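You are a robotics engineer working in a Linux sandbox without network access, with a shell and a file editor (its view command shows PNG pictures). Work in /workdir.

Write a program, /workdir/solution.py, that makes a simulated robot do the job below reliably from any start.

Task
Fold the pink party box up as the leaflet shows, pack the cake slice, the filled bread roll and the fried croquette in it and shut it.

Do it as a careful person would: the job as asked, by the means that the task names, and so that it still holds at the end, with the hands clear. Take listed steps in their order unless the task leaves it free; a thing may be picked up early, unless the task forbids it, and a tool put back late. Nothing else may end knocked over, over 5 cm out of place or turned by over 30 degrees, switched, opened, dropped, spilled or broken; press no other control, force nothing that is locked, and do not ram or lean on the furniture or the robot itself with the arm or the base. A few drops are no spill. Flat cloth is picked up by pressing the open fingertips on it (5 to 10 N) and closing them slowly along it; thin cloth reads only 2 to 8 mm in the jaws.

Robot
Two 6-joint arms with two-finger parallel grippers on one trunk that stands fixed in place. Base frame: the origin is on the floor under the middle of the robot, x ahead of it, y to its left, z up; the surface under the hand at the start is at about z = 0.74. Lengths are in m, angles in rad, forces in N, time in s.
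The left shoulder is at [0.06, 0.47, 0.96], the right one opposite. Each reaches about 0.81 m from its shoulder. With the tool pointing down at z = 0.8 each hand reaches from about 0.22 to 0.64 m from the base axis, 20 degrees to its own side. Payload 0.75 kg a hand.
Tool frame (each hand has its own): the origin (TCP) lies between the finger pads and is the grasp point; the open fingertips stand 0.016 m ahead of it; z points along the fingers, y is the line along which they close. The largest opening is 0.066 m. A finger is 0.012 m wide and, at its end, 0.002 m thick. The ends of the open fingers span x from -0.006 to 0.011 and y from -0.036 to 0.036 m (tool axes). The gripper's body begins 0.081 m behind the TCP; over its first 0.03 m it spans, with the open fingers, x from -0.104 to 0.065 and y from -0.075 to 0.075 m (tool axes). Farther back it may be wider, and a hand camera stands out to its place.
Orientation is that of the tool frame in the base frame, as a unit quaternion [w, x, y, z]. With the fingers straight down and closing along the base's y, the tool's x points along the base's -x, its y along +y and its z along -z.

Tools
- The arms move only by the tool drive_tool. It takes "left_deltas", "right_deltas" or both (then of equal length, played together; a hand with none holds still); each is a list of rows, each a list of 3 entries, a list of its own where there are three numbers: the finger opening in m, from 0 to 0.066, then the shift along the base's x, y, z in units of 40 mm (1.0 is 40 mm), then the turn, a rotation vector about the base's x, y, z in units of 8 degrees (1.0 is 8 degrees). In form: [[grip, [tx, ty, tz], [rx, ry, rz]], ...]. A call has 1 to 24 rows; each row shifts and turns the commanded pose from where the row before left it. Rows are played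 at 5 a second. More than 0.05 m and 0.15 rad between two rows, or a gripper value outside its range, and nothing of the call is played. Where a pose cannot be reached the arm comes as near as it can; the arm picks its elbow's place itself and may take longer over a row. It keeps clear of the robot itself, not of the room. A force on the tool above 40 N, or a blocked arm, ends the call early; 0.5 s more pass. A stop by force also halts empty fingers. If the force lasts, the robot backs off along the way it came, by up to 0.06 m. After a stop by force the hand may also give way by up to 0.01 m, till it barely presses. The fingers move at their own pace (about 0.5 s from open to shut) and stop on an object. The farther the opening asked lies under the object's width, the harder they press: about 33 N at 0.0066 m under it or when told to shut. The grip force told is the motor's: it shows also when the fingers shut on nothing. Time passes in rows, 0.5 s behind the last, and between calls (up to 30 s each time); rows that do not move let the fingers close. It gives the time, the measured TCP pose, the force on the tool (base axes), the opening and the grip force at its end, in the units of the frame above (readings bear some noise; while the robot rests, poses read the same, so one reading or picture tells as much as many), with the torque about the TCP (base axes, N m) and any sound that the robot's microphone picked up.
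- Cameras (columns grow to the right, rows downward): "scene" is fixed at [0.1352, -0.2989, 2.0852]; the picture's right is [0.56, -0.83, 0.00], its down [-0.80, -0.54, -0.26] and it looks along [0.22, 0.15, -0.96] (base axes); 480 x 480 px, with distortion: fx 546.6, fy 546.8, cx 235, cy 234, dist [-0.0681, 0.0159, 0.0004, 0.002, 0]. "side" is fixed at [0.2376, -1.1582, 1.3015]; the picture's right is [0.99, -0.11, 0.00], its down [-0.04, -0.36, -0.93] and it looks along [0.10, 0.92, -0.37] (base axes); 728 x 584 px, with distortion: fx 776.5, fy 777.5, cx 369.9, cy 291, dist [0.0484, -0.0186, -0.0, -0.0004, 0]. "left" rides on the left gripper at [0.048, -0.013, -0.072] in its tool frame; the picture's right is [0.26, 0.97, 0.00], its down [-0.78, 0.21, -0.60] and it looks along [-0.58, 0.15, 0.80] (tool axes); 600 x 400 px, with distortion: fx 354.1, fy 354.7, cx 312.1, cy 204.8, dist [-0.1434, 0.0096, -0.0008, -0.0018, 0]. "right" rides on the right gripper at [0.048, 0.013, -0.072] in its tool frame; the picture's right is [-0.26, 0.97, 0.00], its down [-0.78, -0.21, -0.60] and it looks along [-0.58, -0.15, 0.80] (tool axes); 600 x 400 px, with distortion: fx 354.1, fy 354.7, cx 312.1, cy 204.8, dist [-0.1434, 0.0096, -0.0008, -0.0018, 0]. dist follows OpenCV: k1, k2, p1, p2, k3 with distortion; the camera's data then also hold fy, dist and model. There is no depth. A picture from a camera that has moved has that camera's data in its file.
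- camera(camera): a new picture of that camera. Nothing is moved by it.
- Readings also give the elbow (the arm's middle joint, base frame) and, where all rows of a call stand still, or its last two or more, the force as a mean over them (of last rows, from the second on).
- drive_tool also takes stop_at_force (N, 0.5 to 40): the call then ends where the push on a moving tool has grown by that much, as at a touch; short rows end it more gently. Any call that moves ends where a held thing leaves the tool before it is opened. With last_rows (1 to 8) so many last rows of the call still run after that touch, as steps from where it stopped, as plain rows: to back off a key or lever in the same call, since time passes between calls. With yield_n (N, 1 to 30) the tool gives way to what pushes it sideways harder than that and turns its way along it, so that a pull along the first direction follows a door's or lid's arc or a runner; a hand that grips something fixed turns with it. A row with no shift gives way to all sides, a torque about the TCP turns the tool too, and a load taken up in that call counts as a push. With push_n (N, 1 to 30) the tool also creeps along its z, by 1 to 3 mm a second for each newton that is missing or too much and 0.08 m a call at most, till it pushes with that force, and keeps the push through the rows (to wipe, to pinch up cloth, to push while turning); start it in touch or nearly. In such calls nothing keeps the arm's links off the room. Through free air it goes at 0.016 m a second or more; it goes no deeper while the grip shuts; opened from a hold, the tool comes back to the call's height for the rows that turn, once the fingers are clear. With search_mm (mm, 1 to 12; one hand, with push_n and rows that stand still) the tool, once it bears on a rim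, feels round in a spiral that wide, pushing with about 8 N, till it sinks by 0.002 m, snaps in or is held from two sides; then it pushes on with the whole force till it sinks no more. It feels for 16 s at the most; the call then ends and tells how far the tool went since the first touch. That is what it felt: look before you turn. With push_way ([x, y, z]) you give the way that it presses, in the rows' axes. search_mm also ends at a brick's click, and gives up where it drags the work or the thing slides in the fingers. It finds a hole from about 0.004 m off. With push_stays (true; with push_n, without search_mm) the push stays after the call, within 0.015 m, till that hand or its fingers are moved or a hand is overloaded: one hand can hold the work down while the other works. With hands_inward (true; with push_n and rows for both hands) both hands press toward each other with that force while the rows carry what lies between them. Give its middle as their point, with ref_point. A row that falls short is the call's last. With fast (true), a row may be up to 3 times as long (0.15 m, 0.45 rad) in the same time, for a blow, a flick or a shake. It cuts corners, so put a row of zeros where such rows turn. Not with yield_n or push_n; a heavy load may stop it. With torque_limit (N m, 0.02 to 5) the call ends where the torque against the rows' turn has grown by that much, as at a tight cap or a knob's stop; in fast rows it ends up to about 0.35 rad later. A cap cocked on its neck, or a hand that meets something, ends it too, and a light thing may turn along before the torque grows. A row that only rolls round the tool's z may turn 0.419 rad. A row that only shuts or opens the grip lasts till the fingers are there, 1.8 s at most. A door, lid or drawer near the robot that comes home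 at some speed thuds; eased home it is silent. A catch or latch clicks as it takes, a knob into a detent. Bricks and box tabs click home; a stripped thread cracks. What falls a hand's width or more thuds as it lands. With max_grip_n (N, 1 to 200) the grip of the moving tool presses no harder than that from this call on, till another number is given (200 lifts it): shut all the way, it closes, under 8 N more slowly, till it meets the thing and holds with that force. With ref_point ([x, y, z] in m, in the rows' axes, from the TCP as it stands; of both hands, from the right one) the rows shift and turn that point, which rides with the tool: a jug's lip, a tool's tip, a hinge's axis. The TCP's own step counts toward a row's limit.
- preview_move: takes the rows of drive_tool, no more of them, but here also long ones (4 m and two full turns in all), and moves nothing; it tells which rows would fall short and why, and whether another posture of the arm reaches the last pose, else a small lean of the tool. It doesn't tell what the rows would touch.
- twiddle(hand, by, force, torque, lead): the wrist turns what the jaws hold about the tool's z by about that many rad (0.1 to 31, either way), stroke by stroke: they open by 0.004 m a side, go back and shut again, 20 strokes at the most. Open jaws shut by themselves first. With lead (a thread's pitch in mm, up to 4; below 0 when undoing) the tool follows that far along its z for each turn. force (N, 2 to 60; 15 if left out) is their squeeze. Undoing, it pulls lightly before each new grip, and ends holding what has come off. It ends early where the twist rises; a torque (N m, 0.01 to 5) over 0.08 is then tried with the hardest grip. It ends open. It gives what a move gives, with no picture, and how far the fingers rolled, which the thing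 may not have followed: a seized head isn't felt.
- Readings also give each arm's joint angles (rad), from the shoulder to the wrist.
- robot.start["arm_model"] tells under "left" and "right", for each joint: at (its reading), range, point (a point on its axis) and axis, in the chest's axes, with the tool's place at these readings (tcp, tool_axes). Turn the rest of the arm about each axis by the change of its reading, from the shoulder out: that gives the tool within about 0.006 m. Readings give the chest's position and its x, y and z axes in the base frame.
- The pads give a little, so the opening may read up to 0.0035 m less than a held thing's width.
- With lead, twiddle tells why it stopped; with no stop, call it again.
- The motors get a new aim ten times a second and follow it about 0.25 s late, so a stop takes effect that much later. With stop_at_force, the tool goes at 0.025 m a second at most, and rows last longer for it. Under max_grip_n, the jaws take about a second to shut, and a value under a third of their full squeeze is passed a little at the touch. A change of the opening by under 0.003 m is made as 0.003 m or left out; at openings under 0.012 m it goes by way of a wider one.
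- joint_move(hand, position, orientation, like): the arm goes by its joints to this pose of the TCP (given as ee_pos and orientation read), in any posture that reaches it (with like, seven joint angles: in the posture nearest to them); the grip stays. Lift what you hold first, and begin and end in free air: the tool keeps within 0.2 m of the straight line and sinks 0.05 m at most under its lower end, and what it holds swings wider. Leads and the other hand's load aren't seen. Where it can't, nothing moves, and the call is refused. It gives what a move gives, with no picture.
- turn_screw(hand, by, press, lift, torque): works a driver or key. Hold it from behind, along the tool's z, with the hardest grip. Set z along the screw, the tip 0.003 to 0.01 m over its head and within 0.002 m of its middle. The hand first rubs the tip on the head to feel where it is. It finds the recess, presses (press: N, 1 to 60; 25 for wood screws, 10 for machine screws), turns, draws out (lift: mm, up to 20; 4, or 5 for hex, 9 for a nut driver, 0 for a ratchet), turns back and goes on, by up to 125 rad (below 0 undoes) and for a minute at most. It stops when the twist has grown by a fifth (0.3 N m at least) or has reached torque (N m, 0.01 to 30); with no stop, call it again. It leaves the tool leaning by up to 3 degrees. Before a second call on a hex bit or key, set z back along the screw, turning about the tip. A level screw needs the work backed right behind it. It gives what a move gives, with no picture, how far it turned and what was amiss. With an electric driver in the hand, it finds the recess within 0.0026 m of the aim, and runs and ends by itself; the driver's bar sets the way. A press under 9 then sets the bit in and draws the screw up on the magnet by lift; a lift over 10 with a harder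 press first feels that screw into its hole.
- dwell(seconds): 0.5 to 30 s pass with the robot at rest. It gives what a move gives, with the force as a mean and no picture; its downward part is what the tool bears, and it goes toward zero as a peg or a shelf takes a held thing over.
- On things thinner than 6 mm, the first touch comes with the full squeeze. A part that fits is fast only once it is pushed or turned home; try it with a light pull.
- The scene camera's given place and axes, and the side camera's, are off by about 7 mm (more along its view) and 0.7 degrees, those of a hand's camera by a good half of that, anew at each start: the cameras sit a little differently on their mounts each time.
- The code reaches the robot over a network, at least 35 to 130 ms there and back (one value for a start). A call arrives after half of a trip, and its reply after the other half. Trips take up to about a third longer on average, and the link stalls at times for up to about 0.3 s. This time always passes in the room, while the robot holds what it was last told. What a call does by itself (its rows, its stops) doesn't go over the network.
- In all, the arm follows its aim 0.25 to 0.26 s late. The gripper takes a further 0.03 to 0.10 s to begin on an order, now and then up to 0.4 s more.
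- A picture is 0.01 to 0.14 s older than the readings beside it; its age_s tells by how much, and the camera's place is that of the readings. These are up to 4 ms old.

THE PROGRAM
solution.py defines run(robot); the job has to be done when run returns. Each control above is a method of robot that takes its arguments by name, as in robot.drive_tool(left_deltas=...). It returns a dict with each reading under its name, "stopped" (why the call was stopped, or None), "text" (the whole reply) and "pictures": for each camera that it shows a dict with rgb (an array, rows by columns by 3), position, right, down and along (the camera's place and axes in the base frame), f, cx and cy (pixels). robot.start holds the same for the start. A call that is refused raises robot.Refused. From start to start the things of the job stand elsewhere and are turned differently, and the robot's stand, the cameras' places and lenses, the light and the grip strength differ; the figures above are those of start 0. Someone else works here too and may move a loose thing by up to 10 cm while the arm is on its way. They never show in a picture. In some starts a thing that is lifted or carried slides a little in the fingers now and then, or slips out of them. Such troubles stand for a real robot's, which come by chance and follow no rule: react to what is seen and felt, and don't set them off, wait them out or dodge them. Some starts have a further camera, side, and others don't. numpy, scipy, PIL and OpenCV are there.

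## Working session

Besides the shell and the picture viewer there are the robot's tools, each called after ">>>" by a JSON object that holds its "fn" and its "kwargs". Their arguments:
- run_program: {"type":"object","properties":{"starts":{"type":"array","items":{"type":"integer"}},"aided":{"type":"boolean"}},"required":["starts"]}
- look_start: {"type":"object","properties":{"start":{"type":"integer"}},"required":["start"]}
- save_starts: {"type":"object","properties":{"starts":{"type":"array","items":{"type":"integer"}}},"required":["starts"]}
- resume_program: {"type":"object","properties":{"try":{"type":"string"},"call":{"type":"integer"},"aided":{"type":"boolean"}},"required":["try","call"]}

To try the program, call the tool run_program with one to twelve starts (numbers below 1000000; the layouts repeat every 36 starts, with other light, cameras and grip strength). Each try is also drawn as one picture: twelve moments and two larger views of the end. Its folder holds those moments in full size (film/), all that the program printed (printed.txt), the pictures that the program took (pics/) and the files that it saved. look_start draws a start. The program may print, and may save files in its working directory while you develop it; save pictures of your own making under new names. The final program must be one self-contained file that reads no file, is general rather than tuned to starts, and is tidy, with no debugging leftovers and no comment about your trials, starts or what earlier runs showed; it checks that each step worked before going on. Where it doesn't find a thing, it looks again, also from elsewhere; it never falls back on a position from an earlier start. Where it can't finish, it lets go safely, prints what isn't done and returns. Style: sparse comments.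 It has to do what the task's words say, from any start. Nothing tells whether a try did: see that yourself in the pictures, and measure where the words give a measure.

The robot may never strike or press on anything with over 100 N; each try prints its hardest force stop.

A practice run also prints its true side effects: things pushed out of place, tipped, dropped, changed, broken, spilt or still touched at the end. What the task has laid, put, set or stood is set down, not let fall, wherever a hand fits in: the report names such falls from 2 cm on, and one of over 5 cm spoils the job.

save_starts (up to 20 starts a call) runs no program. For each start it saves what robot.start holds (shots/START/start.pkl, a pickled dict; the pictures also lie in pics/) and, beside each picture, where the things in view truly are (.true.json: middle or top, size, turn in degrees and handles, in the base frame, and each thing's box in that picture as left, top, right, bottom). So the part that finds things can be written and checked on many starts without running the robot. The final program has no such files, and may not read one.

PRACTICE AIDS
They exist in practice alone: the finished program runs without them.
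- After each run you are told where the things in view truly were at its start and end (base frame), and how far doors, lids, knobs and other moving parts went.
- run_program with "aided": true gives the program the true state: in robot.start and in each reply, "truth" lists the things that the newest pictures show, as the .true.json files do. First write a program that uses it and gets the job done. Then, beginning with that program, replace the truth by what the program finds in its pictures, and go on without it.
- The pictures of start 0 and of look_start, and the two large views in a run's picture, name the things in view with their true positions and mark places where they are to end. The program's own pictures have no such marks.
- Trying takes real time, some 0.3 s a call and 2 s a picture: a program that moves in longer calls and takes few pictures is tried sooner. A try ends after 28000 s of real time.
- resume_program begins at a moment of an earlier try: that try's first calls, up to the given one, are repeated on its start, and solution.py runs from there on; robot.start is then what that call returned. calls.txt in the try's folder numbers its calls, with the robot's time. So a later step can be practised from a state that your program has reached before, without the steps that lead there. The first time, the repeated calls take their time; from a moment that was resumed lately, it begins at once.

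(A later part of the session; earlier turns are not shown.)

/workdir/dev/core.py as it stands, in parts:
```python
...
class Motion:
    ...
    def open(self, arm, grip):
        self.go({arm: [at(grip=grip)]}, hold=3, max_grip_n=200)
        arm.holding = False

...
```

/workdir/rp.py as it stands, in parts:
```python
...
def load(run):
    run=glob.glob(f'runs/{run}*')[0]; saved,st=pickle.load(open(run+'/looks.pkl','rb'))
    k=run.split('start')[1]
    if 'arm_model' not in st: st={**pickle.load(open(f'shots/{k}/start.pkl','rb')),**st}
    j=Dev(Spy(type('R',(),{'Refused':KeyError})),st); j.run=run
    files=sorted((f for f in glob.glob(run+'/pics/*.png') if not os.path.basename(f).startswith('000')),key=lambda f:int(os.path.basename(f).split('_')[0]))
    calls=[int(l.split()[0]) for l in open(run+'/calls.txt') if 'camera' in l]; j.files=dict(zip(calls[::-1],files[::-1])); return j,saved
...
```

```bash
cd /workdir; for s in 3 34; do echo "#### $s"; grep -E '^(===|trying|goal|while|plan|drag|square)' runs/071_start$s/log.txt | cut -c1-150 | head -75; done
```

```text
#### 3
=== step 0 find the things from call 0 cpu 0
=== step 1 clear the table from call 51 cpu 5
=== step 2 fold up a side from call 83 cpu 12
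goal [360. 135.  12.] m=17
drag [336. 172. 159.] m=2 l:12(j7) c=4 z=[ 0.3 -0.2] b=[1. 0.] [-105    0    3] r:2(platform) c=4 z=[0.1 0.3] b=[ 1. -0.] [  0 165   3]
drag [312. 129. 156.] m=13 l:13(j7) c=4 z=[ 0.2 -0.2] b=[1. 0.] [-105    0    3]
drag [342.  95. 106.] m=4 l:4(j7) c=5 z=[ 0.3 -0.1] b=[0.9 0.4] [   0 -100    3] r:9(j7) c=5 z=[0.1 0.5] b=[0.9 0.3] [-105    0    3]
drag [344.  74.  83.] m=13 l:13(j7) c=5 z=[ 0.3 -0.1] b=[0.9 0.4] [   0 -100    3] r:20(j7) c=4 z=[0.1 0.3] b=[0.9 0.3] [-105    0    3]
drag [349.  70. 102.] m=17 l:17(j7) c=6 z=[ 0.3 -0.2] b=[0.9 0.2] [   0 -165    3] r:19(j7) c=4 z=[0.1 0.3] b=[1.  0.2] [-105    0    3]
drag [336. 108. 121.] m=13 l:13(j7) c=6 z=[ 0.3 -0.2] b=[1. 0.] [   0 -165    3] r:20(j7) c=3 z=[0.2 0.3] b=[ 1. -0.] [ 0 15  3]
drag [344.  73.  82.] m=14 l:14(j7) c=5 z=[ 0.3 -0.1] b=[0.9 0.4] [   0 -100    3] r:20(j7) c=4 z=[0.1 0.3] b=[0.9 0.3] [-105    0    3]
drag [343.  68.  77.] m=7 l:7(j7) c=6 z=[ 0.3 -0.1] b=[ 0.7 -0.6] [105   0   3] r:19(j7) c=4 z=[0.1 0.3] b=[0.9 0.3] [-105    0    3]
drag [337. 106. 118.] m=14 l:14(j7) c=6 z=[ 0.3 -0.2] b=[1. 0.] [   0 -165    3] r:24(j7) c=4 z=[0.2 0.3] b=[ 1. -0.] [-105    0    3]
drag [359.  78.  99.] m=19 l:19(j7) c=6 z=[ 0.3 -0.1] b=[0.9 0.2] [   0 -165    3] r:20(j7) c=4 z=[0.1 0.3] b=[1.  0.2] [-105    0    3]
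drag [338. 105. 117.] m=15 l:15(j7) c=6 z=[ 0.3 -0.2] b=[1. 0.] [   0 -165    3] r:25(j7) c=4 z=[0.2 0.3] b=[ 1. -0.] [-105    0    3]
drag [342.  66.  75.] m=6 l:6(j7) c=4 z=[ 0.3 -0.1] b=[0.9 0.4] [105   0   3] r:19(j7) c=4 z=[0.1 0.3] b=[0.9 0.3] [-105    0    3]
drag [339. 103. 115.] m=16 l:16(j7) c=6 z=[ 0.3 -0.2] b=[1. 0.] [   0 -165    3] r:25(j7) c=4 z=[0.2 0.3] b=[ 1. -0.] [-105    0    3]
trying again: no place is found for the next step
goal [360. 135.  12.] m=18
drag [341.  63.  71.] m=6 l:6(j7) c=4 z=[ 0.3 -0.1] b=[0.9 0.4] [105   0   3] r:17(platform) c=4 z=[0.1 0.3] b=[0.9 0.3] [-105    0    3]
drag [339. 102. 114.] m=16 l:16(j7) c=6 z=[ 0.3 -0.2] b=[1. 0.] [   0 -165    3] r:24(j7) c=4 z=[0.2 0.3] b=[ 1. -0.] [-105    0    3]
drag [341.  61.  70.] m=6 l:6(j7) c=4 z=[ 0.3 -0.1] b=[0.9 0.4] [105   0   3] r:15(platform) c=4 z=[0.1 0.3] b=[0.9 0.3] [-105    0    3]
drag [342.  93. 104.] m=21 l:21(j7) c=6 z=[ 0.3 -0.2] b=[1. 0.] [   0 -165    3] r:21(j7) c=4 z=[0.2 0.3] b=[ 1. -0.] [-105    0    3]
drag [361.  63.  82.] m=16 l:21(j7) c=5 z=[ 0.3 -0.2] b=[0.9 0.2] [   0 -100    3] r:16(j7) c=4 z=[0.1 0.3] b=[1.  0.2] [-105    0    3]
drag [360.  57.  79.] m=4 l:4(j7) c=4 z=[ 0.3 -0.2] b=[0.9 0.2] [105   0   3] r:15(j7) c=4 z=[0.1 0.3] b=[1.  0.2] [-105    0    3]
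drag [332.  46.  51.] m=9 l:9(j7) c=4 z=[ 0.3 -0.1] b=[0.9 0.4] [105   0   3] r:9(j7) c=6 z=[0.2 0.5] b=[0.9 0.3] [   0 -100    3]
drag [344.  79.  89.] m=14 l:20(j7) c=5 z=[ 0.2 -0.2] b=[1. 0.] [   0 -100    3] r:14(j7) c=4 z=[0.2 0.3] b=[ 1. -0.] [-105    0    3]
drag [344.  82.  93.] m=17 l:19(j7) c=5 z=[ 0.2 -0.2] b=[1. 0.] [   0 -100    3] r:17(j7) c=4 z=[0.2 0.3] b=[ 1. -0.] [-105    0    3]
drag [331.  45.  49.] m=9 l:9(j7) c=4 z=[ 0.3 -0.1] b=[0.9 0.4] [105   0   3] r:10(j7) c=6 z=[0.2 0.5] b=[0.9 0.3] [   0 -100    3]
drag [344.  76.  86.] m=15 l:21(j7) c=5 z=[ 0.2 -0.2] b=[1. 0.] [   0 -100    3] r:15(j7) c=4 z=[0.2 0.3] b=[ 1. -0.] [-105    0    3]
drag [344.  79.  89.] m=16 l:20(j7) c=5 z=[ 0.2 -0.2] b=[1. 0.] [   0 -100    3] r:16(j7) c=4 z=[0.2 0.3] b=[ 1. -0.] [-105    0    3]
drag [328.  42.  45.] m=10 l:10(j7) c=4 z=[ 0.3 -0.1] b=[0.9 0.4] [105   0   3] r:10(j7) c=6 z=[0.2 0.5] b=[0.9 0.3] [   0 -100    3]
trying again: no place is found for the next step
goal [360. 135.  12.] m=11
drag [344.  75.  84.] m=14 l:21(j7) c=5 z=[ 0.2 -0.2] b=[1. 0.] [   0 -100    3] r:14(j7) c=4 z=[0.2 0.3] b=[ 1. -0.] [-105    0    3]
drag [344.  77.  87.] m=16 l:21(j7) c=5 z=[ 0.2 -0.2] b=[1. 0.] [   0 -100    3] r:16(j7) c=4 z=[0.2 0.3] b=[ 1. -0.] [-105    0    3]
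drag [328.  41.  44.] m=10 l:10(j7) c=4 z=[ 0.3 -0.1] b=[0.9 0.4] [105   0   3] r:10(j7) c=6 z=[0.2 0.5] b=[0.9 0.3] [   0 -100    3]
drag [344.  74.  84.] m=14 l:22(j7) c=5 z=[ 0.2 -0.2] b=[1. 0.] [   0 -100    3] r:14(j7) c=4 z=[0.2 0.3] b=[ 1. -0.] [-105    0    3]
drag [344.  76.  86.] m=16 l:21(j7) c=5 z=[ 0.2 -0.2] b=[1. 0.] [   0 -100    3] r:16(j7) c=4 z=[0.2 0.3] b=[ 1. -0.] [-105    0    3]
drag [327.  40.  43.] m=10 l:10(j7) c=4 z=[ 0.3 -0.1] b=[0.9 0.4] [105   0   3] r:10(j7) c=8 z=[0.2 0.5] b=[0.1 0.8] [   0 -100    3]
drag [343.  71.  81.] m=2 l:2(j7) c=4 z=[ 0.2 -0.2] b=[1. 0.] [105   0   3] r:13(j7) c=4 z=[0.2 0.3] b=[ 1. -0.] [-105    0    3]
drag [344.  75.  85.] m=15 l:21(j7) c=5 z=[ 0.2 -0.2] b=[1. 0.] [   0 -100    3] r:15(j7) c=4 z=[0.2 0.3] b=[ 1. -0.] [-105    0    3]
drag [358.  46.  64.] m=7 l:7(j7) c=4 z=[ 0.3 -0.2] b=[0.9 0.2] [105   0   3] r:13(j7) c=4 z=[0.1 0.3] b=[1.  0.2] [-105    0    3]
drag [318.  34.  31.] m=11 l:12(j7) c=4 z=[ 0.3 -0.1] b=[0.9 0.4] [105   0   3] r:11(j7) c=5 z=[0.1 0.3] b=[0.9 0.3] [   0 -100    3]
drag [360. 135.  12.] m=18 l:18(j7) c=4 z=[ 0.3 -0.1] b=[0.9 0.3] [105   0   3] r:24(j7) c=5 z=[0.1 0.3] b=[0.9 0.3] [   0 -100    3]
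plan [344. 110.  25.] m=16 l:18(things) c=1 z=[-0.1 -0.3] b=[ 0.8 -0.6] 0 r:19(j7) c=7 z=[-0.1  0.6] b=[ 0.4 -0.7] 0
plan [346. 112.  25.] m=20 l:29(things) c=1 z=[-0.1 -0.3] b=[-0.7  0.7] 0 r:20(j7) c=7 z=[-0.1  0.6] b=[0.9 0.4] 0
=== step 3 fold up a side from call 634 cpu 73
goal [418.  60.   2.] m=9
drag [418.  60.   2.] m=19 l:19(j7) c=1 z=[ 0.1 -0.2] b=[ 0.4 -0.9] 0
plan [420.  64.   2.] m=9 r:13(platform) c=2 z=[0.1 0.4] b=[ 0.4 -0.9] 0 l:11(things) c=7 z=[ 0.2 -0.5] b=[0.1 0.8] 0
=== step 4 fold in an ear from call 668 cpu 105
goal [418.  60.   2.] m=12
drag [418.  60.   2.] m=24 l:24(things) c=0 z=[0. 0.] b=[ 0. -1.] 0
plan [423.  66.   3.] m=6 l:14(table) c=0 z=[ 0.  -0.4] b=[ 0.  -0.9] 0 r:19(j7) c=5 z=[0.1 0.1] b=[ 0.3 -1. ] 0
=== step 5 fold in an ear from call 698 cpu 111
plan [422.  66.   2.] m=6 l:12(j7) c=0 z=[ 0.  -0.5] b=[-0.   0.9] 0 r:19(things) c=5 z=[0.  0.6] b=[ 0.9 -0.4] 0
=== step 6 fold in an ear from call 716 cpu 113
goal [418.  60.  -8.] m=11
drag [418.  60.  -8.] m=24 l:24(things) c=0 z=[0. 0.] b=[ 0. -1.] 0
drag [418.  60.  -8.] m=26 l:26(things) c=0 z=[0. 0.] b=[-0.1 -1. ] 0
plan [423.  66.  -7.] m=3 r:3(table) c=0 z=[0.1 0.5] b=[-0.1 -0.9] 0 l:16(things) c=2 z=[ 0.1 -0.4] b=[0.2 0.9] 0
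=== step 7 fold in an ear from call 758 cpu 127
plan [424.  65.  -7.] m=9 r:13(things) c=0 z=[0.  0.4] b=[-0.1 -0.9] 0 l:9(things) c=7 z=[-0.1 -0.5] b=[ 1.  -0.1] 0
=== step 8 raise the front from call 776 cpu 133
goal [418.  20.   2.] m=8
drag [418.  20.   2.] m=21 l:21(things) c=0 z=[0. 0.] b=[-0.2 -1. ] 0
plan [421.  24.   3.] m=8 r:10(reach) c=1 z=[0.2 0.2] b=[-0.9  0.3] 0 l:12(things) c=4 z=[ 0.  -0.6] b=[-0.   0.8] 0
goal [438.  60.   2.] m=3
plan [423.  25.   4.] m=1 r:12(reach) c=1 z=[0.2 0.3] b=[-1.   0.1] 0 l:1(things) c=6 z=[ 0.  -0.6] b=[-0.1  0.8] 0
=== step 9 lock the front wall from call 828 cpu 176
square [429.  28.   5.] m=14 l:14(things) c=2 z=[ 0.  -0.4] b=[ 0.1 -0.9] 0
plan [433.  27.   5.] m=7 r:8(things) c=2 z=[0.3 0. ] b=[-0.9 -0.1] 0 l:7(things) c=4 z=[ 0.1 -0.6] b=[ 0.1 -0.8] 0
=== step 10 fold a wing of the lid from call 872 cpu 179
goal [ 408. -125.    2.] m=17
#### 34
=== step 0 find the things from call 0 cpu 0
=== step 1 clear the table from call 47 cpu 5
=== step 2 fold up a side from call 71 cpu 9
goal [320. 135.  12.] m=12
drag [300. 135.  -9.] m=18 r:18(platform) c=3 z=[0.1 0.3] b=[ 1. -0.] [  0 -30   3]
drag [300. 135.  -9.] m=22 r:22(j7) c=3 z=[0.1 0.3] b=[ 1. -0.] [  0 -30   3]
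drag [300. 134.  -9.] m=21 r:21(j7) c=3 z=[0.1 0.3] b=[ 1. -0.] [  0 -30   3]
drag [300. 134.  -9.] m=21 r:21(j7) c=3 z=[0.1 0.3] b=[ 1. -0.] [  0 -30   3]
drag [301. 134.  -9.] m=1 l:12(j7) c=4 z=[ 0.2 -0.2] b=[1. 0.] [105   0   3] r:1(platform) c=6 z=[0.2 0.3] b=[ 1. -0.] [   0 -165    3]
drag [300. 134.  -9.] m=21 r:21(j7) c=3 z=[0.1 0.3] b=[ 1. -0.] [  0 -30   3]
drag [300. 134.  -9.] m=22 r:22(j7) c=3 z=[0.1 0.3] b=[ 1. -0.] [  0 -30   3]
drag [300. 134.  -9.] m=21 r:21(j7) c=3 z=[0.1 0.3] b=[ 1. -0.] [  0 -30   3]
drag [301. 134.  -9.] m=0 l:12(j7) c=4 z=[ 0.2 -0.2] b=[1. 0.] [105   0   3] r:0(platform) c=6 z=[0.2 0.3] b=[ 1. -0.] [   0 -165    3]
drag [300. 135.  -9.] m=21 r:21(j7) c=3 z=[0.1 0.3] b=[ 1. -0.] [  0 -30   3]
drag [300. 135.  -9.] m=21 r:21(j7) c=3 z=[0.1 0.3] b=[ 1. -0.] [  0 -30   3]
drag [300. 135.  -9.] m=21 r:21(j7) c=3 z=[0.1 0.3] b=[ 1. -0.] [  0 -30   3]
drag [300. 134.  -9.] m=22 r:22(j7) c=3 z=[0.1 0.3] b=[ 1. -0.] [  0 -30   3]
trying again: no place is found for the next step
goal [340. 135.   2.] m=10
drag [330. 136.  -9.] m=1 l:12(j7) c=4 z=[ 0.2 -0.2] b=[1. 0.] [105   0   3] r:1(platform) c=6 z=[0.2 0.3] b=[ 1. -0.] [   0 -165    3]
drag [340. 135.   2.] m=14 l:14(j7) c=4 z=[ 0.2 -0.3] b=[ 1.  -0.1] [105   0   3] r:14(j7) c=6 z=[0.2 0.3] b=[ 1.  -0.1] [   0 -165    3]
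plan [343. 141.  -1.] m=6 l:6(table) c=5 z=[-0.1 -0.5] b=[-0.2  0.8] 0 r:22(j7) c=7 z=[-0.1  0.6] b=[-0.3  0.8] 0
=== step 3 fold up a side from call 268 cpu 35
goal [398. 100.   2.] m=5
drag [398. 100.   2.] m=16 l:16(table) c=3 z=[-0.  -0.2] b=[-0. -1.] 0
plan [401. 103.   3.] m=2 l:5(things) c=5 z=[ 0.1 -0.5] b=[0.3 0.8] 0 r:7(j7) c=7 z=[0.1 0.6] b=[ 0.3 -0.8] 0
=== step 4 fold in an ear from call 303 cpu 49
goal [378.  60.   2.] m=18
drag [378.  60.   2.] m=24 l:24(things) c=0 z=[0. 0.] b=[ 0. -1.] 0
plan [382.  65.   3.] m=15 l:20(j7) c=0 z=[ 0.  -0.5] b=[ 0.  -0.9] 0 r:18(things) c=3 z=[-0.   0.6] b=[ 0.9 -0.3] 0
=== step 5 fold in an ear from call 330 cpu 58
goal [398. 100.   2.] m=3
drag [398. 100.   2.] m=27 l:27(things) c=0 z=[0. 0.] b=[ 0.1 -1. ] 0
plan [400. 103.   3.] m=1 l:5(platform) c=0 z=[ 0.  -0.5] b=[ 0.  -0.9] 0 r:18(j5) c=5 z=[0.  0.6] b=[-1.  -0.1] 0
=== step 6 fold in an ear from call 360 cpu 66
goal [358.  60.  -8.] m=11
drag [358.  60.  -8.] m=17 l:17(platform) c=0 z=[0. 0.] b=[ 0.1 -1. ] 0
plan [361.  64.  -6.] m=12 r:18(j7) c=0 z=[0.1 0.5] b=[0.1 0.9] 0 l:14(things) c=3 z=[-0.2 -0.5] b=[0.8 0.4] 0
=== step 7 fold in an ear from call 390 cpu 81
goal [398. 100.   2.] m=9
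drag [398. 100.   2.] m=17 l:17(platform) c=0 z=[0. 0.] b=[-0.1 -1. ] 0
plan [400. 102.   2.] m=6 r:14(j7) c=0 z=[-0.   0.5] b=[-0.   0.9] 0 l:14(things) c=2 z=[-0.1 -0.4] b=[0.  0.9] 0
=== step 8 raise the front from call 419 cpu 98
goal [378.  20.   2.] m=5
drag [378.  20.   2.] m=16 l:16(things) c=0 z=[0. 0.] b=[ 0. -1.] 0
plan [381.  23.   3.] m=8 r:10(j7) c=1 z=[0.2 0.2] b=[-0.9  0.3] 0 l:9(things) c=4 z=[ 0.  -0.6] b=[-0.   0.8] 0
=== step 9 lock the front wall from call 451 cpu 111
trying again: a side is out of reach
square [386.  24.   3.] m=12 l:12(things) c=1 z=[ 0.  -0.2] b=[ 0.1 -1. ] 0
square [385.  23.   3.] m=28 l:28(things) c=0 z=[0. 0.] b=[ 0.1 -1. ] 0
plan [388.  24.   3.] m=9 r:10(things) c=1 z=[0.2 0. ] b=[-1.  -0.1] 0 l:9(things) c=4 z=[ 0.  -0.4] b=[-0.1  0.9] 0
=== step 10 fold a wing of the lid from call 517 cpu 115
goal [ 388. -125.   12.] m=10
drag [ 388. -125.   12.] m=27 r:27(things) c=0 z=[0. 0.] b=[ 0. -1.] 0
plan [ 388. -122.   12.] m=10 l:16(table) c=3 z=[ 0.  -0.6] b=[ 0.5 -0.7] 0 r:18(j7) c=3 z=[-0.1  0.6] b=[0.9 0.4] 0
=== step 11 fold a wing of the lid from call 549 cpu 134
goal [ 388. -125.   -8.] m=11
drag [ 388. -125.   -8.] m=26 r:26(things) c=0 z=[0. 0.] b=[ 0.2 -1. ] 0
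plan [ 384. -124.   -8.] m=11 r:13(things) c=2 z=[0.2 0.4] b=[ 0.2 -0.9] 0 l:17(table) c=10 z=[-0.1 -0.5] b=[ 0.1 -0.8] 0
=== step 12 fold the flap of the lid from call 583 cpu 176
plan [ 391. -127.   -8.] m=10 l:11(j7) c=2 z=[ 0.2 -0.3] b=[1.  0.2] -30 r:15(things) c=3 z=[-0.2  0.5] b=[ 0.2 -0.8] -30
=== step 13 raise the back wall from call 603 cpu 192
goal [385.  10.   0.] m=19
drag [385.  10.   0.] m=27 r:27(things) c=0 z=[0. 0.] b=[-0.1 -1. ] 0
plan [377.  12.  -0.] m=19 l:29(j11) c=0 z=[0. 0.] b=[0. 1.] 0 r:19(things) c=2 z=[-0.2  0.3] b=[ 0.3 -0.9] 0
=== step 14 pack the cake slice from call 638 cpu 196
plan [377.  14.  -1.] m=13 l:13(things) c=0 z=[-0.  -0.6] b=[ 1. -0.] 0 r:14(things) c=0 z=[0.  0.6] b=[ 1. -0.] 0
=== step 15 pack the bread roll from call 650 cpu 198
plan [377.  15.  -0.] m=12 l:12(things) c=0 z=[-0.  -0.6] b=[ 1. -0.] 0 r:14(things) c=0 z=[0.  0.6] b=[ 1. -0.] 0
plan [377.  15.  -1.] m=12 l:12(things) c=0 z=[-0.  -0.6] b=[ 1. -0.] 0 r:14(things) c=0 z=[0.  0.6] b=[ 1. -0.] 0
trying again: the bread roll has slipped
while looking again: not found: bread roll
plan [386.  15.  -0.] m=13 l:13(things) c=0 z=[-0.  -0.6] b=[ 1. -0.] 0 r:14(things) c=0 z=[0.  0.6] b=[ 1. -0.] 0
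trying again: the box has moved
while looking again: not found: bread roll
```

```bash
cd /workdir; sed -n '/=== step 2 /,$p' runs/071_start3/log.txt | grep -E 'drag|press|slide|inspect' | head -50 | cut -c1-170; echo; sed -n '/=== step 2 /,$p' runs/071_start34/log.txt | grep -E 'drag|press|slide|inspect' | head -26 | cut -c1-170; for s in 0 7 13 20; do echo "## $s"; sed -n '/=== step 2 /,/=== step 3/p' runs/071_start$s/log.txt | grep -E 'drag|slide' | cut -c1-170; done
```

```text
drag [336. 172. 159.] m=2 l:12(j7) c=4 z=[ 0.3 -0.2] b=[1. 0.] [-105    0    3] r:2(platform) c=4 z=[0.1 0.3] b=[ 1. -0.] [  0 165   3]
  #88 press l:e=[5 5 4] F=[-4  2 12] g=0 r:e=[ 6 -1  2] F=[ 0 -1 10] g=0 |
  #89 press l:e=[0 0 0] F=[-3 -1 10] g=0 r:e=[0 0 0] F=[ -6 -10  10] g=0 |
  #90 slide l:e=[9 4 0] F=[ 2 -1 -4] g=0 r:e=[6 0 3] F=[ 1  2 -4] g=0 | box=343,179,157
#96 inspect 365/2 at 344,180,156 err [ 1.   0.9 -0.9] |
drag [312. 129. 156.] m=13 l:13(j7) c=4 z=[ 0.2 -0.2] b=[1. 0.] [-105    0    3]
  #100 press l:e=[5 2 4] F=[-4  3 12] g=0 | box=344,179,157
  #101 press l:e=[ 1 -1  0] F=[-10   4  14] g=0 | box=344,178,156
  #102 slide l:e=[9 0 2] F=[ 4 -4 -4] g=0 | box=325,143,152
#107 inspect 347/0 at 326,143,151 err [ 1.2  0.1 -0.8] |
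drag [342.  95. 106.] m=4 l:4(j7) c=5 z=[ 0.3 -0.1] b=[0.9 0.4] [   0 -100    3] r:9(j7) c=5 z=[0.1 0.5] b=[0.9 0.3] [-105    0    3]
  #112 press l:e=[2 2 4] F=[-6  1 17] g=0 r:e=[1 4 3] F=[-7 -8  9] g=0 | box=326,143,152
  #113 press l:e=[0 1 0] F=[-1 -1  1] g=0 r:e=[2 3 0] F=[ -7 -11  11] g=0 |
  #114 slide l:e=[6 2 0] F=[ 0  0 -4] g=0 r:e=[ 4 -3 -3] F=[ 2  6 -6] g=0 | box=338,94,129
#119 inspect 351/0 at 339,94,128 err [ 1.2  0.2 -0.7] |
drag [344.  74.  83.] m=13 l:13(j7) c=5 z=[ 0.3 -0.1] b=[0.9 0.4] [   0 -100    3] r:20(j7) c=4 z=[0.1 0.3] b=[0.9 0.3] [-105    0    3]
  #124 press l:e=[1 0 5] F=[-7  4 15] g=0 r:e=[2 2 2] F=[-2 -2 10] g=0 |
  #125 press l:e=[0 0 0] F=[ 1 -2  5] g=0 r:e=[1 1 0] F=[ -9 -11  15] g=0 |
  #126 slide l:e=[6 2 1] F=[ 0  1 -4] g=0 r:e=[6 0 0] F=[ 3  4 -5] g=0 | box=347,68,125
#131 inspect 0/304 at 344,74,83 err [ -3.4   5.7 -41.7] |
#135 inspect 351/1 at 347,68,124 err [ 0.3  0.1 -1. ] |
drag [349.  70. 102.] m=17 l:17(j7) c=6 z=[ 0.3 -0.2] b=[0.9 0.2] [   0 -165    3] r:19(j7) c=4 z=[0.1 0.3] b=[1.  0.2] [-105    0    3]
  #140 press l:e=[1 2 5] F=[-13   7  20] g=0 r:e=[2 0 2] F=[-2 -2 11] g=0 | box=348,68,125
  #141 press l:e=[0 0 0] F=[-2 -1  6] g=0 r:e=[0 0 0] F=[-8 -8 16] g=0 | box=348,68,124
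  #142 slide l:e=[6 0 4] F=[ 4 -4 -4] g=0 r:e=[8 1 1] F=[ 4  6 -4] g=0 | box=354,57,122
#147 inspect 363/0 at 354,57,121 err [-0.2  0.2 -0.9] |
drag [336. 108. 121.] m=13 l:13(j7) c=6 z=[ 0.3 -0.2] b=[1. 0.] [   0 -165    3] r:20(j7) c=3 z=[0.2 0.3] b=[ 1. -0.] [ 0 15  3]
  #152 press l:e=[7 0 6] F=[-3  1 10] g=0 r:e=[ 1 -1  2] F=[-5 -7 12] g=0 |
  #153 press l:e=[0 0 0] F=[-9  4 11] g=0 r:e=[0 0 0] F=[-2 -1 14] g=0 |
  #154 slide l:e=[ 4 -2  0] F=[ 0  0 -5] g=0 r:e=[ 8  0 -2] F=[ 3  5 -5] g=0 | box=345,94,128
#159 inspect 353/0 at 346,95,127 err [ 1.   0.7 -0.5] |
drag [344.  73.  82.] m=14 l:14(j7) c=5 z=[ 0.3 -0.1] b=[0.9 0.4] [   0 -100    3] r:20(j7) c=4 z=[0.1 0.3] b=[0.9 0.3] [-105    0    3]
  #164 press l:e=[ 4 -2  6] F=[-3  4 13] g=0 r:e=[-3  8  2] F=[-3 -3  9] g=0 | box=346,94,128
  #165 press l:e=[0 0 0] F=[-9  7 11] g=0 r:e=[0 0 0] F=[ -8 -12  14] g=0 |
  #166 slide l:e=[12  3  5] F=[ 4 -3 -4] g=0 r:e=[ 6  0 -2] F=[ 1  1 -4] g=0 | box=360,72,122
#171 inspect 0/310 at 344,73,82 err [-16.5   0.9 -39.5] |
#175 inspect 396/0 at 361,72,122 err [ 0.7 -0.3 -0.4] |
drag [343.  68.  77.] m=7 l:7(j7) c=6 z=[ 0.3 -0.1] b=[ 0.7 -0.6] [105   0   3] r:19(j7) c=4 z=[0.1 0.3] b=[0.9 0.3] [-105    0    3]
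  #180 press l:e=[0 1 5] F=[-6  6 22] g=0 r:e=[-5  3  1] F=[-5 -6 14] g=0 |
  #181 press l:e=[0 0 0] F=[ 1 -3  3] g=0 r:e=[0 0 0] F=[-1 -5 17] g=0 |
  #182 slide l:e=[-2 -2 -1] F=[ 0  0 -4] g=0 r:e=[ 4 -1 -3] F=[ 2  4 -4] g=0 | box=371,68,119
#187 inspect 0/331 at 343,68,77 err [-28.5  -0.5 -42.4] |
#191 inspect 414/1 at 372,69,118 err [ 0.7  0.5 -0.5] |
drag [337. 106. 118.] m=14 l:14(j7) c=6 z=[ 0.3 -0.2] b=[1. 0.] [   0 -165    3] r:24(j7) c=4 z=[0.2 0.3] b=[ 1. -0.] [-105    0    3]
  #196 press l:e=[2 0 5] F=[-5  2 12] g=0 r:e=[ 1 -2  1] F=[-5 -5 10] g=0 | box=372,68,119
  #197 press l:e=[0 0 0] F=[-10   5  12] g=0 r:e=[0 0 0] F=[-8 -8 16] g=0 |
  #198 slide l:e=[ 1 -3  2] F=[ 0  0 -3] g=0 r:e=[ 8 -2  2] F=[ 2  4 -4] g=0 | box=366,87,122
#203 inspect 386/0 at 366,87,122 err [ 0.4 -0.1 -0.3] |
drag [359.  78.  99.] m=19 l:19(j7) c=6 z=[ 0.3 -0.1] b=[0.9 0.2] [   0 -165    3] r:20(j7) c=4 z=[0.1 0.3] b=[1.  0.2] [-105    0    3]
  #208 press l:e=[2 2 5] F=[-11   7  18] g=0 r:e=[-1  2  1] F=[-7 -8 13] g=0 | box=368,87,122

drag [300. 135.  -9.] m=18 r:18(platform) c=3 z=[0.1 0.3] b=[ 1. -0.] [  0 -30   3]
  #75 press r:e=[-2  0  2] F=[-1 -3 10] g=0 | box=305,120,-9
  #76 press r:e=[0 0 0] F=[-2 -4 12] g=0 |
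  #77 slide r:e=[4 0 2] F=[ 3  7 -4] g=0 | box=308,130,-9
#82 inspect 405/0 at 300,134,-9 err [-7.8  3.5 -0.2] |
drag [300. 135.  -9.] m=22 r:22(j7) c=3 z=[0.1 0.3] b=[ 1. -0.] [  0 -30   3]
  #86 press r:e=[-4  1  2] F=[-4 -9 11] g=0 | box=309,131,-9
  #87 press r:e=[0 0 0] F=[-2 -4 14] g=0 |
  #88 slide r:e=[ 8 -1  2] F=[ 4  9 -4] g=0 | box=309,133,-9
#93 inspect 400/0 at 302,137,-9 err [-7.4  3.8 -0. ] |
drag [300. 134.  -9.] m=21 r:21(j7) c=3 z=[0.1 0.3] b=[ 1. -0.] [  0 -30   3]
  #97 press r:e=[-4  1  2] F=[ -5 -11  13] g=0 | box=310,134,-9
  #98 press r:e=[0 0 0] F=[-2 -8 14] g=0 |
  #99 slide r:e=[ 6  0 -1] F=[ 4  8 -5] g=0 | box=311,132,-9
#104 inspect 403/0 at 303,136,-9 err [-8.3  3.7  0.1] |
drag [300. 134.  -9.] m=21 r:21(j7) c=3 z=[0.1 0.3] b=[ 1. -0.] [  0 -30   3]
  #108 press r:e=[-3  3  2] F=[-3 -5 11] g=0 | box=312,135,-9
  #109 press r:e=[0 1 0] F=[ -4 -12  14] g=0 | box=312,136,-9
  #110 slide r:e=[ 7 -1 -2] F=[ 3  7 -3] g=0 | box=312,131,-9
#115 inspect 414/0 at 304,135,-9 err [-8.   3.9  0.4] |
drag [301. 134.  -9.] m=1 l:12(j7) c=4 z=[ 0.2 -0.2] b=[1. 0.] [105   0   3] r:1(platform) c=6 z=[0.2 0.3] b=[ 1. -0.] [   0 -165    3]
  #120 press l:e=[4 0 3] F=[-3  4  9] g=0 r:e=[ 4 -2  2] F=[-3 -4 17] g=0 | box=312,132,-9
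  #121 press l:e=[0 0 0] F=[-11   7  12] g=0 r:e=[0 0 0] F=[-3 -2 17] g=0 |
  #122 slide l:e=[ 7 -1  4] F=[ 2 -2 -4] g=0 r:e=[ 5 -4 -4] F=[ 1  0 -5] g=0 | box=311,133,-9
#127 inspect 394/0 at 303,137,-9 err [-8.   3.9  0.1] |
drag [300. 134.  -9.] m=21 r:21(j7) c=3 z=[0.1 0.3] b=[ 1. -0.] [  0 -30   3]
## 0
drag [360. 135.  12.] m=10 l:10(j7) c=6 z=[ 0.3 -0.2] b=[0.6 0.8] [105   0   3] r:21(j7) c=5 z=[0.2 0.3] b=[ 1.  -0.1] [   0 -100    3]
  #85 slide l:e=[ 4 -1  0] F=[ 5 -4 -4] g=0 r:e=[ 4 -2 -1] F=[ 0  1 -4] g=0 | box=372,129,10
## 7
drag [360. 135.  12.] m=5 l:5(j7) c=3 z=[ 0.1 -0.3] b=[ 0.9 -0.4] [ 0 90  3] r:25(j7) c=5 z=[0.3 0.2] b=[ 0.9 -0.5] [   0 -100    3]
  #97 slide l:e=[9 3 1] F=[ 1 -1 -4] g=0 r:e=[ 6 -5  0] F=[ 2  1 -4] g=0 | box=377,126,-3
## 13
drag [341. 134.  -8.] m=16 l:16(j7) c=4 z=[ 0.2 -0.3] b=[1. 0.] [105   0   3]
  #71 slide l:e=[ 3 -1  1] F=[ 0 -1 -4] g=0 | box=331,89,7
## 20
drag [360. 135.  12.] m=17 l:17(j7) c=4 z=[ 0.2 -0.3] b=[ 0.9 -0.2] [105   0   3] r:24(j7) c=6 z=[0.3 0.2] b=[ 0.9 -0.3] [   0 -165    3]
  #87 slide l:e=[4 2 1] F=[ 0  0 -4] g=0 r:e=[1 0 0] F=[ 2  2 -3] g=0 | box=373,154,1
```

```bash
cd /workdir; grep -n "push_n" -r dev old *.py | cut -c1-220 | head -20; grep -l push_n runs/*/calls.txt | head -20; head -c 600 runs/071_start3/calls.txt; sed -n '/=== step 2 /,/=== step 3/p' runs/071_start3/log.txt | grep -E 'drag|press|slide' | tail -48 | awk '/^drag/{printf "%s %s %s %s | ",$2,$3,$4,$5; s=$0; sub(/.*b=\[[^]]*\] \[/,"",s); next} /press/{p=$0} /slide/{print substr(p,8,80), $NF}'
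```

```text
dev/x0.py:64:            if s.r['stopped'] or any('out of reach' in l for l in extra) or 'push_n' in kw: s.sync(h)
old/dev1/x0.py:64:            if s.r['stopped'] or any('out of reach' in l for l in extra) or 'push_n' in kw: s.sync(h)
1 3.6 s drive_tool
2 3.7 s camera
3 7.5 s drive_tool
4 10.6 s drive_tool
5 10.7 s camera
6 10.8 s camera
7 10.8 s camera
8 15.0 s drive_tool
9 18.4 s drive_tool
10 18.5 s camera
11 22.2 s drive_tool
12 25.9 s drive_tool
13 25.9 s camera
14 29.2 s drive_tool
15 32.3 s drive_tool
16 32.4 s camera
17 35.7 s drive_tool
18 38.9 s drive_tool
19 38.9 s camera
20 43.7 s drive_tool
21 48.3 s drive_tool
22 52.8 s drive_tool
23 52.9 s camera
24 58.2 s drive_tool
25 63.4 s drive_tool
26 63.5 s camera
27 67.5 s drive_tool
28 71.0 s drive_tool
29 71.1 s camera
30 75.5 s drive_tool
31 79.5 s drive_tool
32 83[344. 75. 84.] m=14 | press l:e=[0 0 0] F=[-9  7 10] g=0 r:e=[0 0 0] F=[-3 -1 10] g=0 | box=384,49,88
[344. 77. 87.] m=16 | press l:e=[1 0 0] F=[-8  6 10] g=0 r:e=[1 0 0] F=[-10 -10  17] g=0 | box=385,50, box=382,60,90
[328. 41. 44.] m=10 | press l:e=[0 0 0] F=[ 3 -3  1] g=0 r:e=[0 1 0] F=[ -8 -10  10] g=0 | box=387,37,84
[344. 74. 84.] m=14 | press l:e=[0 0 0] F=[-6  4 11] g=0 r:e=[1 1 0] F=[-9 -8 15] g=0 | box=385,48,87
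[344. 76. 86.] m=16 | press l:e=[1 0 0] F=[-10   7  12] g=0 r:e=[0 0 0] F=[-8 -9 16] g=0 | box=386,49, box=384,61,89
[327. 40. 43.] m=10 | press l:e=[0 0 0] F=[ 5 -3  0] g=0 r:e=[1 1 0] F=[ -8 -12  10] g=0 | box=387,26,81
[343. 71. 81.] m=2 | press l:e=[0 0 0] F=[ 1  1 10] g=0 r:e=[0 0 0] F=[-5 -4 14] g=0 | box=386,47,86
[344. 75. 85.] m=15 | press l:e=[0 0 0] F=[-2  1 10] g=0 r:e=[0 0 0] F=[-4 -3 14] g=0 | box=385,56,87
[358. 46. 64.] m=7 | press l:e=[0 0 0] F=[-1 -1  7] g=0 r:e=[0 0 0] F=[-4 -1 11] g=0 | box=376,44,77
[318. 34. 31.] m=11 | press l:e=[0 0 0] F=[ 2  0 10] g=0 r:e=[0 0 0] F=[ 3  0 14] g=0 | box=337,18,49
[360. 135. 12.] m=18 | press l:e=[0 0 0] F=[-2  4 12] g=0 r:e=[0 0 0] F=[-2 -6 17] g=0 | box=345,108,26
```

```bash
cd /workdir; ls runs/071_start3/pics | sed -n '60,75p'; ls runs/071_start3/pics | wc -l; cat mont.py; grep -n 'slide' runs/071_start3/log.txt | sed -n '24,34p' | cut -c1-120
```

```text
1009_scene.png
1010_left.json
1010_left.png
1011_right.json
1011_right.png
1014_left.json
1014_left.png
1015_right.json
1015_right.png
1019_left.json
1019_left.png
1030_scene.json
1030_scene.png
1031_left.json
1031_left.png
1032_right.json
860
import sys,glob,cv2,numpy as np,os
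# usage: mont.py run cols scale name[:x0,y0,x1,y1] ...
run=sorted(glob.glob('runs/*'))[-1] if sys.argv[1]=='last' else (glob.glob(f'runs/{sys.argv[1]}_*') or glob.glob(f'runs/{sys.argv[1]}'))[0]
if os.path.exists("v/a.png"): os.remove("v/a.png")
cols=int(sys.argv[2]); W=int(sys.argv[3]); ims=[]
for a in sys.argv[4:]:
    n,_,c=a.partition(':')
    for f in sorted(glob.glob(f'{run}/pics/{n}.png') or glob.glob(f'{run}/{n}.png')):
        im=cv2.imread(f)
        if c: x0,y0,x1,y1=map(int,c.split(',')); im=im[y0:y1,x0:x1]
        im=cv2.resize(im,(W,int(W*im.shape[0]/im.shape[1])),interpolation=cv2.INTER_CUBIC if W>im.shape[1] else cv2.INTER_AREA)
        cv2.putText(im,os.path.basename(f)[:-4],(4,16),0,0.55,(0,255,255),2); ims.append(im)
rows=[]
for i in range(0,len(ims),cols):
    r=ims[i:i+cols]; H=max(x.shape[0] for x in r)
    r=[np.pad(x,((0,H-x.shape[0]),(0,0),(0,0))) for x in r]+[np.zeros((H,W,3),np.uint8)]*(cols-len(r))
    rows.append(np.hstack(r))
cv2.imwrite('v/a.png',np.vstack(rows))
254:  #409 slide l:e=[5 1 2] F=[ 0  1 -4] g=0 r:e=[9 1 3] F=[ 2  3 -3] g=0 | box=383,50,90
262:  #421 slide l:e=[10  4  3] F=[ 4 -3 -4] g=0 r:e=[3 2 2] F=[ 1  4 -5] g=0 | box=382,57,91
270:  #433 slide l:e=[ 5  2 -1] F=[ 0  0 -3] g=0 r:e=[ 2 -5 -4] F=[ 3  4 -4] g=0 | box=386,36,85
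283:  #456 slide l:e=[7 4 3] F=[ 5 -4 -4] g=0 r:e=[10  1  4] F=[ 4  5 -4] g=0 | box=384,49,88
291:  #468 slide l:e=[12  2  6] F=[ 7 -5 -4] g=0 r:e=[ 5  1 -1] F=[ 2  4 -4] g=0 | box=382,60,90
299:  #480 slide l:e=[5 2 0] F=[ 0  0 -5] g=0 r:e=[ 5 -3 -3] F=[ 3  5 -5] g=0 | box=387,37,84
308:  #496 slide l:e=[7 5 0] F=[ 0  0 -4] g=0 r:e=[6 1 3] F=[ 1  1 -4] g=0 | box=385,48,87
316:  #508 slide l:e=[8 5 3] F=[ 3 -2 -4] g=0 r:e=[3 2 1] F=[ 2  4 -4] g=0 | box=384,61,89
324:  #520 slide l:e=[ 5 -1  3] F=[ 2 -3 -4] g=0 r:e=[ 6 -2  0] F=[ 2  6 -5] g=0 | box=387,26,81
333:  #536 slide l:e=[ 5 -1  0] F=[ 2  0 -4] g=0 r:e=[6 0 2] F=[ 1  1 -4] g=0 | box=386,47,86
341:  #548 slide l:e=[10  1  6] F=[ 5 -4 -4] g=0 r:e=[2 2 0] F=[-1  0 -4] g=0 | box=385,56,87
```

View /workdir/runs/071_start3/film.png

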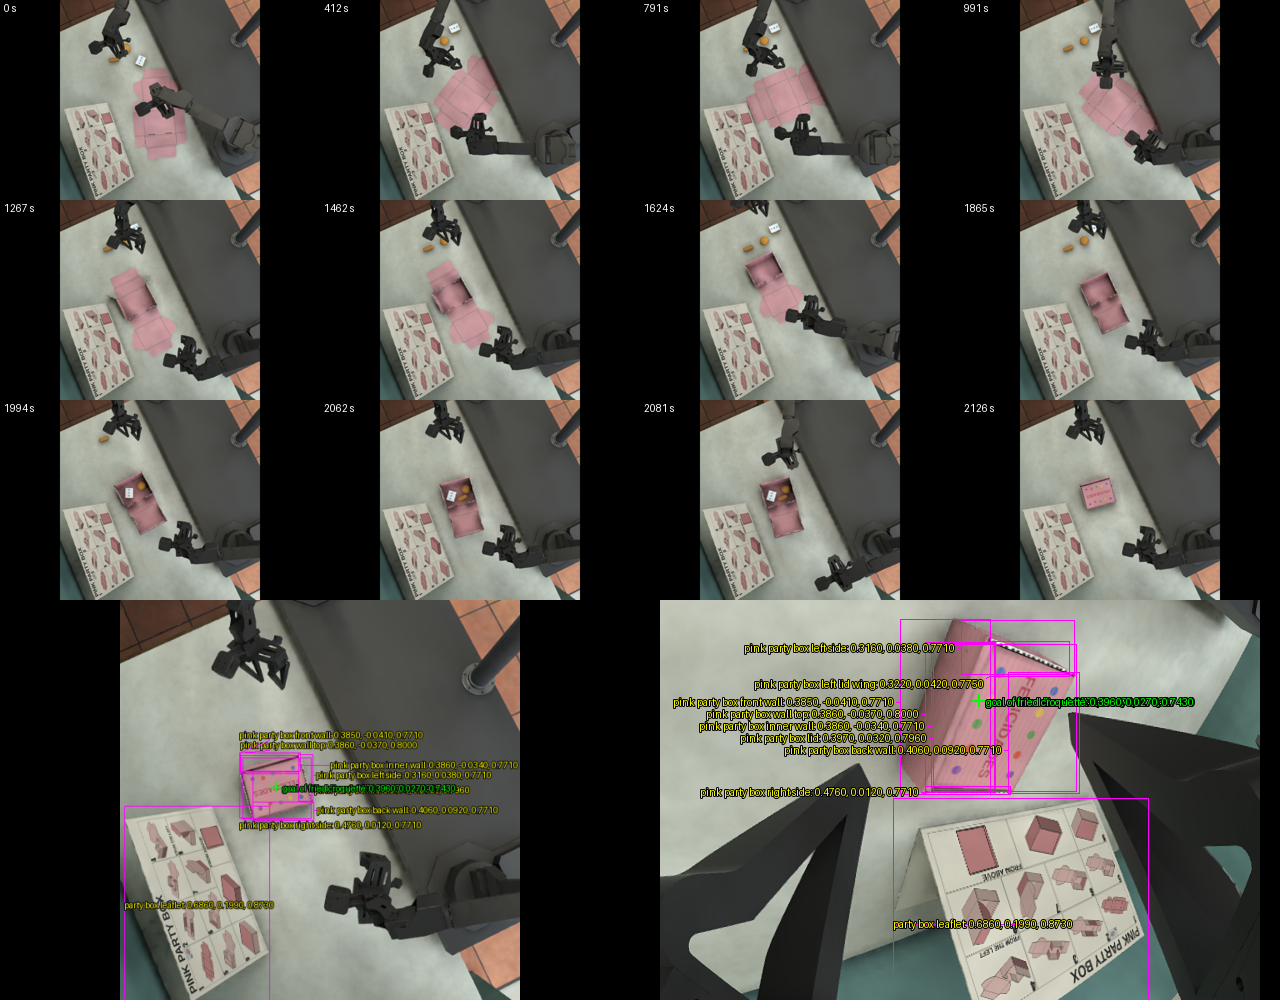

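```bash
cd /workdir; cat > an3.py <<'E'
import pickle,numpy as np,sys,glob
np.set_printoptions(precision=2,suppress=True,linewidth=200)
rows=[]
for f in sorted(sum([glob.glob(f'runs/{r}_start*/moves.pkl') for r in sys.argv[1:]],[])):
    M=pickle.load(open(f,'rb'))
    for arm in('left','right'):
        m=[x for x in M if x['arm']==arm]
        for a,b in zip(m,m[1:]):
            if a['free'] and not a['push'].any() and not b['push'].any() and np.abs(b['aim']-a['aim']).max()<0.6 and b['by'] in('pinch','carry','pack','set_aside','approach','raise_back','engage','pull','square_side','slide') :
                ea=a['q']-a['aim']+a['bias']; eb=b['q']-b['aim']+b['bias']   # raw
                if np.abs(b['q']-b['aim']).max()<0.04:
                    rows.append((ea-b['bias'],eb-b['bias'],a['slack']*a['F'],b['slack']*b['F'],np.abs(b['aim']-a['aim']),np.full(6,arm=='left')))
R=np.array(rows); print(len(R))
for j in range(6):
  for arm in(1,0):
    r=R[R[:,5,0]==arm]
    ea,eb,fa,fb,d=(r[:,i,j]*1e3 for i in range(5))
    A=np.c_[ea,fa,fb,np.ones(len(ea))]; k=np.linalg.lstsq(A,eb,rcond=None)[0]; k1=np.linalg.lstsq(np.c_[ea,fb-fa],eb,rcond=None)[0]
    print(j,'lr'[1-arm],len(ea),'rms',np.sqrt((eb**2).mean()).round(1),'minus prev',np.sqrt(((eb-ea)**2).mean()).round(1),'fit',k,(eb-A@k).std().round(1),'simple',k1,np.sqrt(((eb-np.c_[ea,fb-fa]@k1)**2).mean()).round(1),'flips',(np.abs(fa-fb)>np.abs(fa)).mean().round(2))
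E
python3 an3.py 071 065
```

```text
722
0 l 313 rms 7.5 minus prev 3.8 fit [ 0.84 -0.16  0.26 -1.42] 3.0 simple [1.01 0.28] 3.1 flips 0.29
0 r 409 rms 6.4 minus prev 5.6 fit [ 0.83 -0.36  0.51 -0.43] 3.4 simple [0.93 0.47] 3.5 flips 0.32
1 l 313 rms 5.1 minus prev 4.5 fit [ 0.63 -0.08  0.32 -2.86] 4.2 simple [0.64 0.06] 4.2 flips 0.04
1 r 409 rms 6.1 minus prev 5.6 fit [ 0.58  0.14 -0.18  0.96] 4.9 simple [ 0.59 -0.12] 4.9 flips 0.07
2 l 313 rms 9.3 minus prev 7.2 fit [ 0.6   0.01  0.17 -3.98] 6.3 simple [ 0.7 -0.1] 6.9 flips 0.63
2 r 409 rms 9.4 minus prev 9.2 fit [ 0.48 -0.03  0.34 -3.32] 7.6 simple [0.53 0.03] 8.2 flips 0.54
3 l 313 rms 8.8 minus prev 7.7 fit [ 0.79 -0.26 -0.46  1.49] 7.3 simple [0.81 0.38] 7.6 flips 0.05
3 r 409 rms 7.2 minus prev 5.7 fit [ 0.84 -0.47  0.66 -0.11] 5.6 simple [0.85 0.55] 5.6 flips 0.16
4 l 313 rms 9.9 minus prev 6.9 fit [ 0.54  0.28 -2.16  1.08] 5.8 simple [ 0.93 -0.94] 6.7 flips 0.28
4 r 409 rms 6.8 minus prev 6.7 fit [0.53 0.35 0.09 1.86] 6.0 simple [ 0.51 -0.58] 6.0 flips 0.27
5 l 313 rms 10.7 minus prev 9.0 fit [ 0.75 -0.16 -0.23 -1.72] 8.5 simple [0.77 0.18] 8.8 flips 0.13
5 r 409 rms 9.3 minus prev 7.7 fit [ 0.76  0.13  0.14 -0.68] 7.5 simple [0.81 0.06] 7.6 flips 0.38
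```

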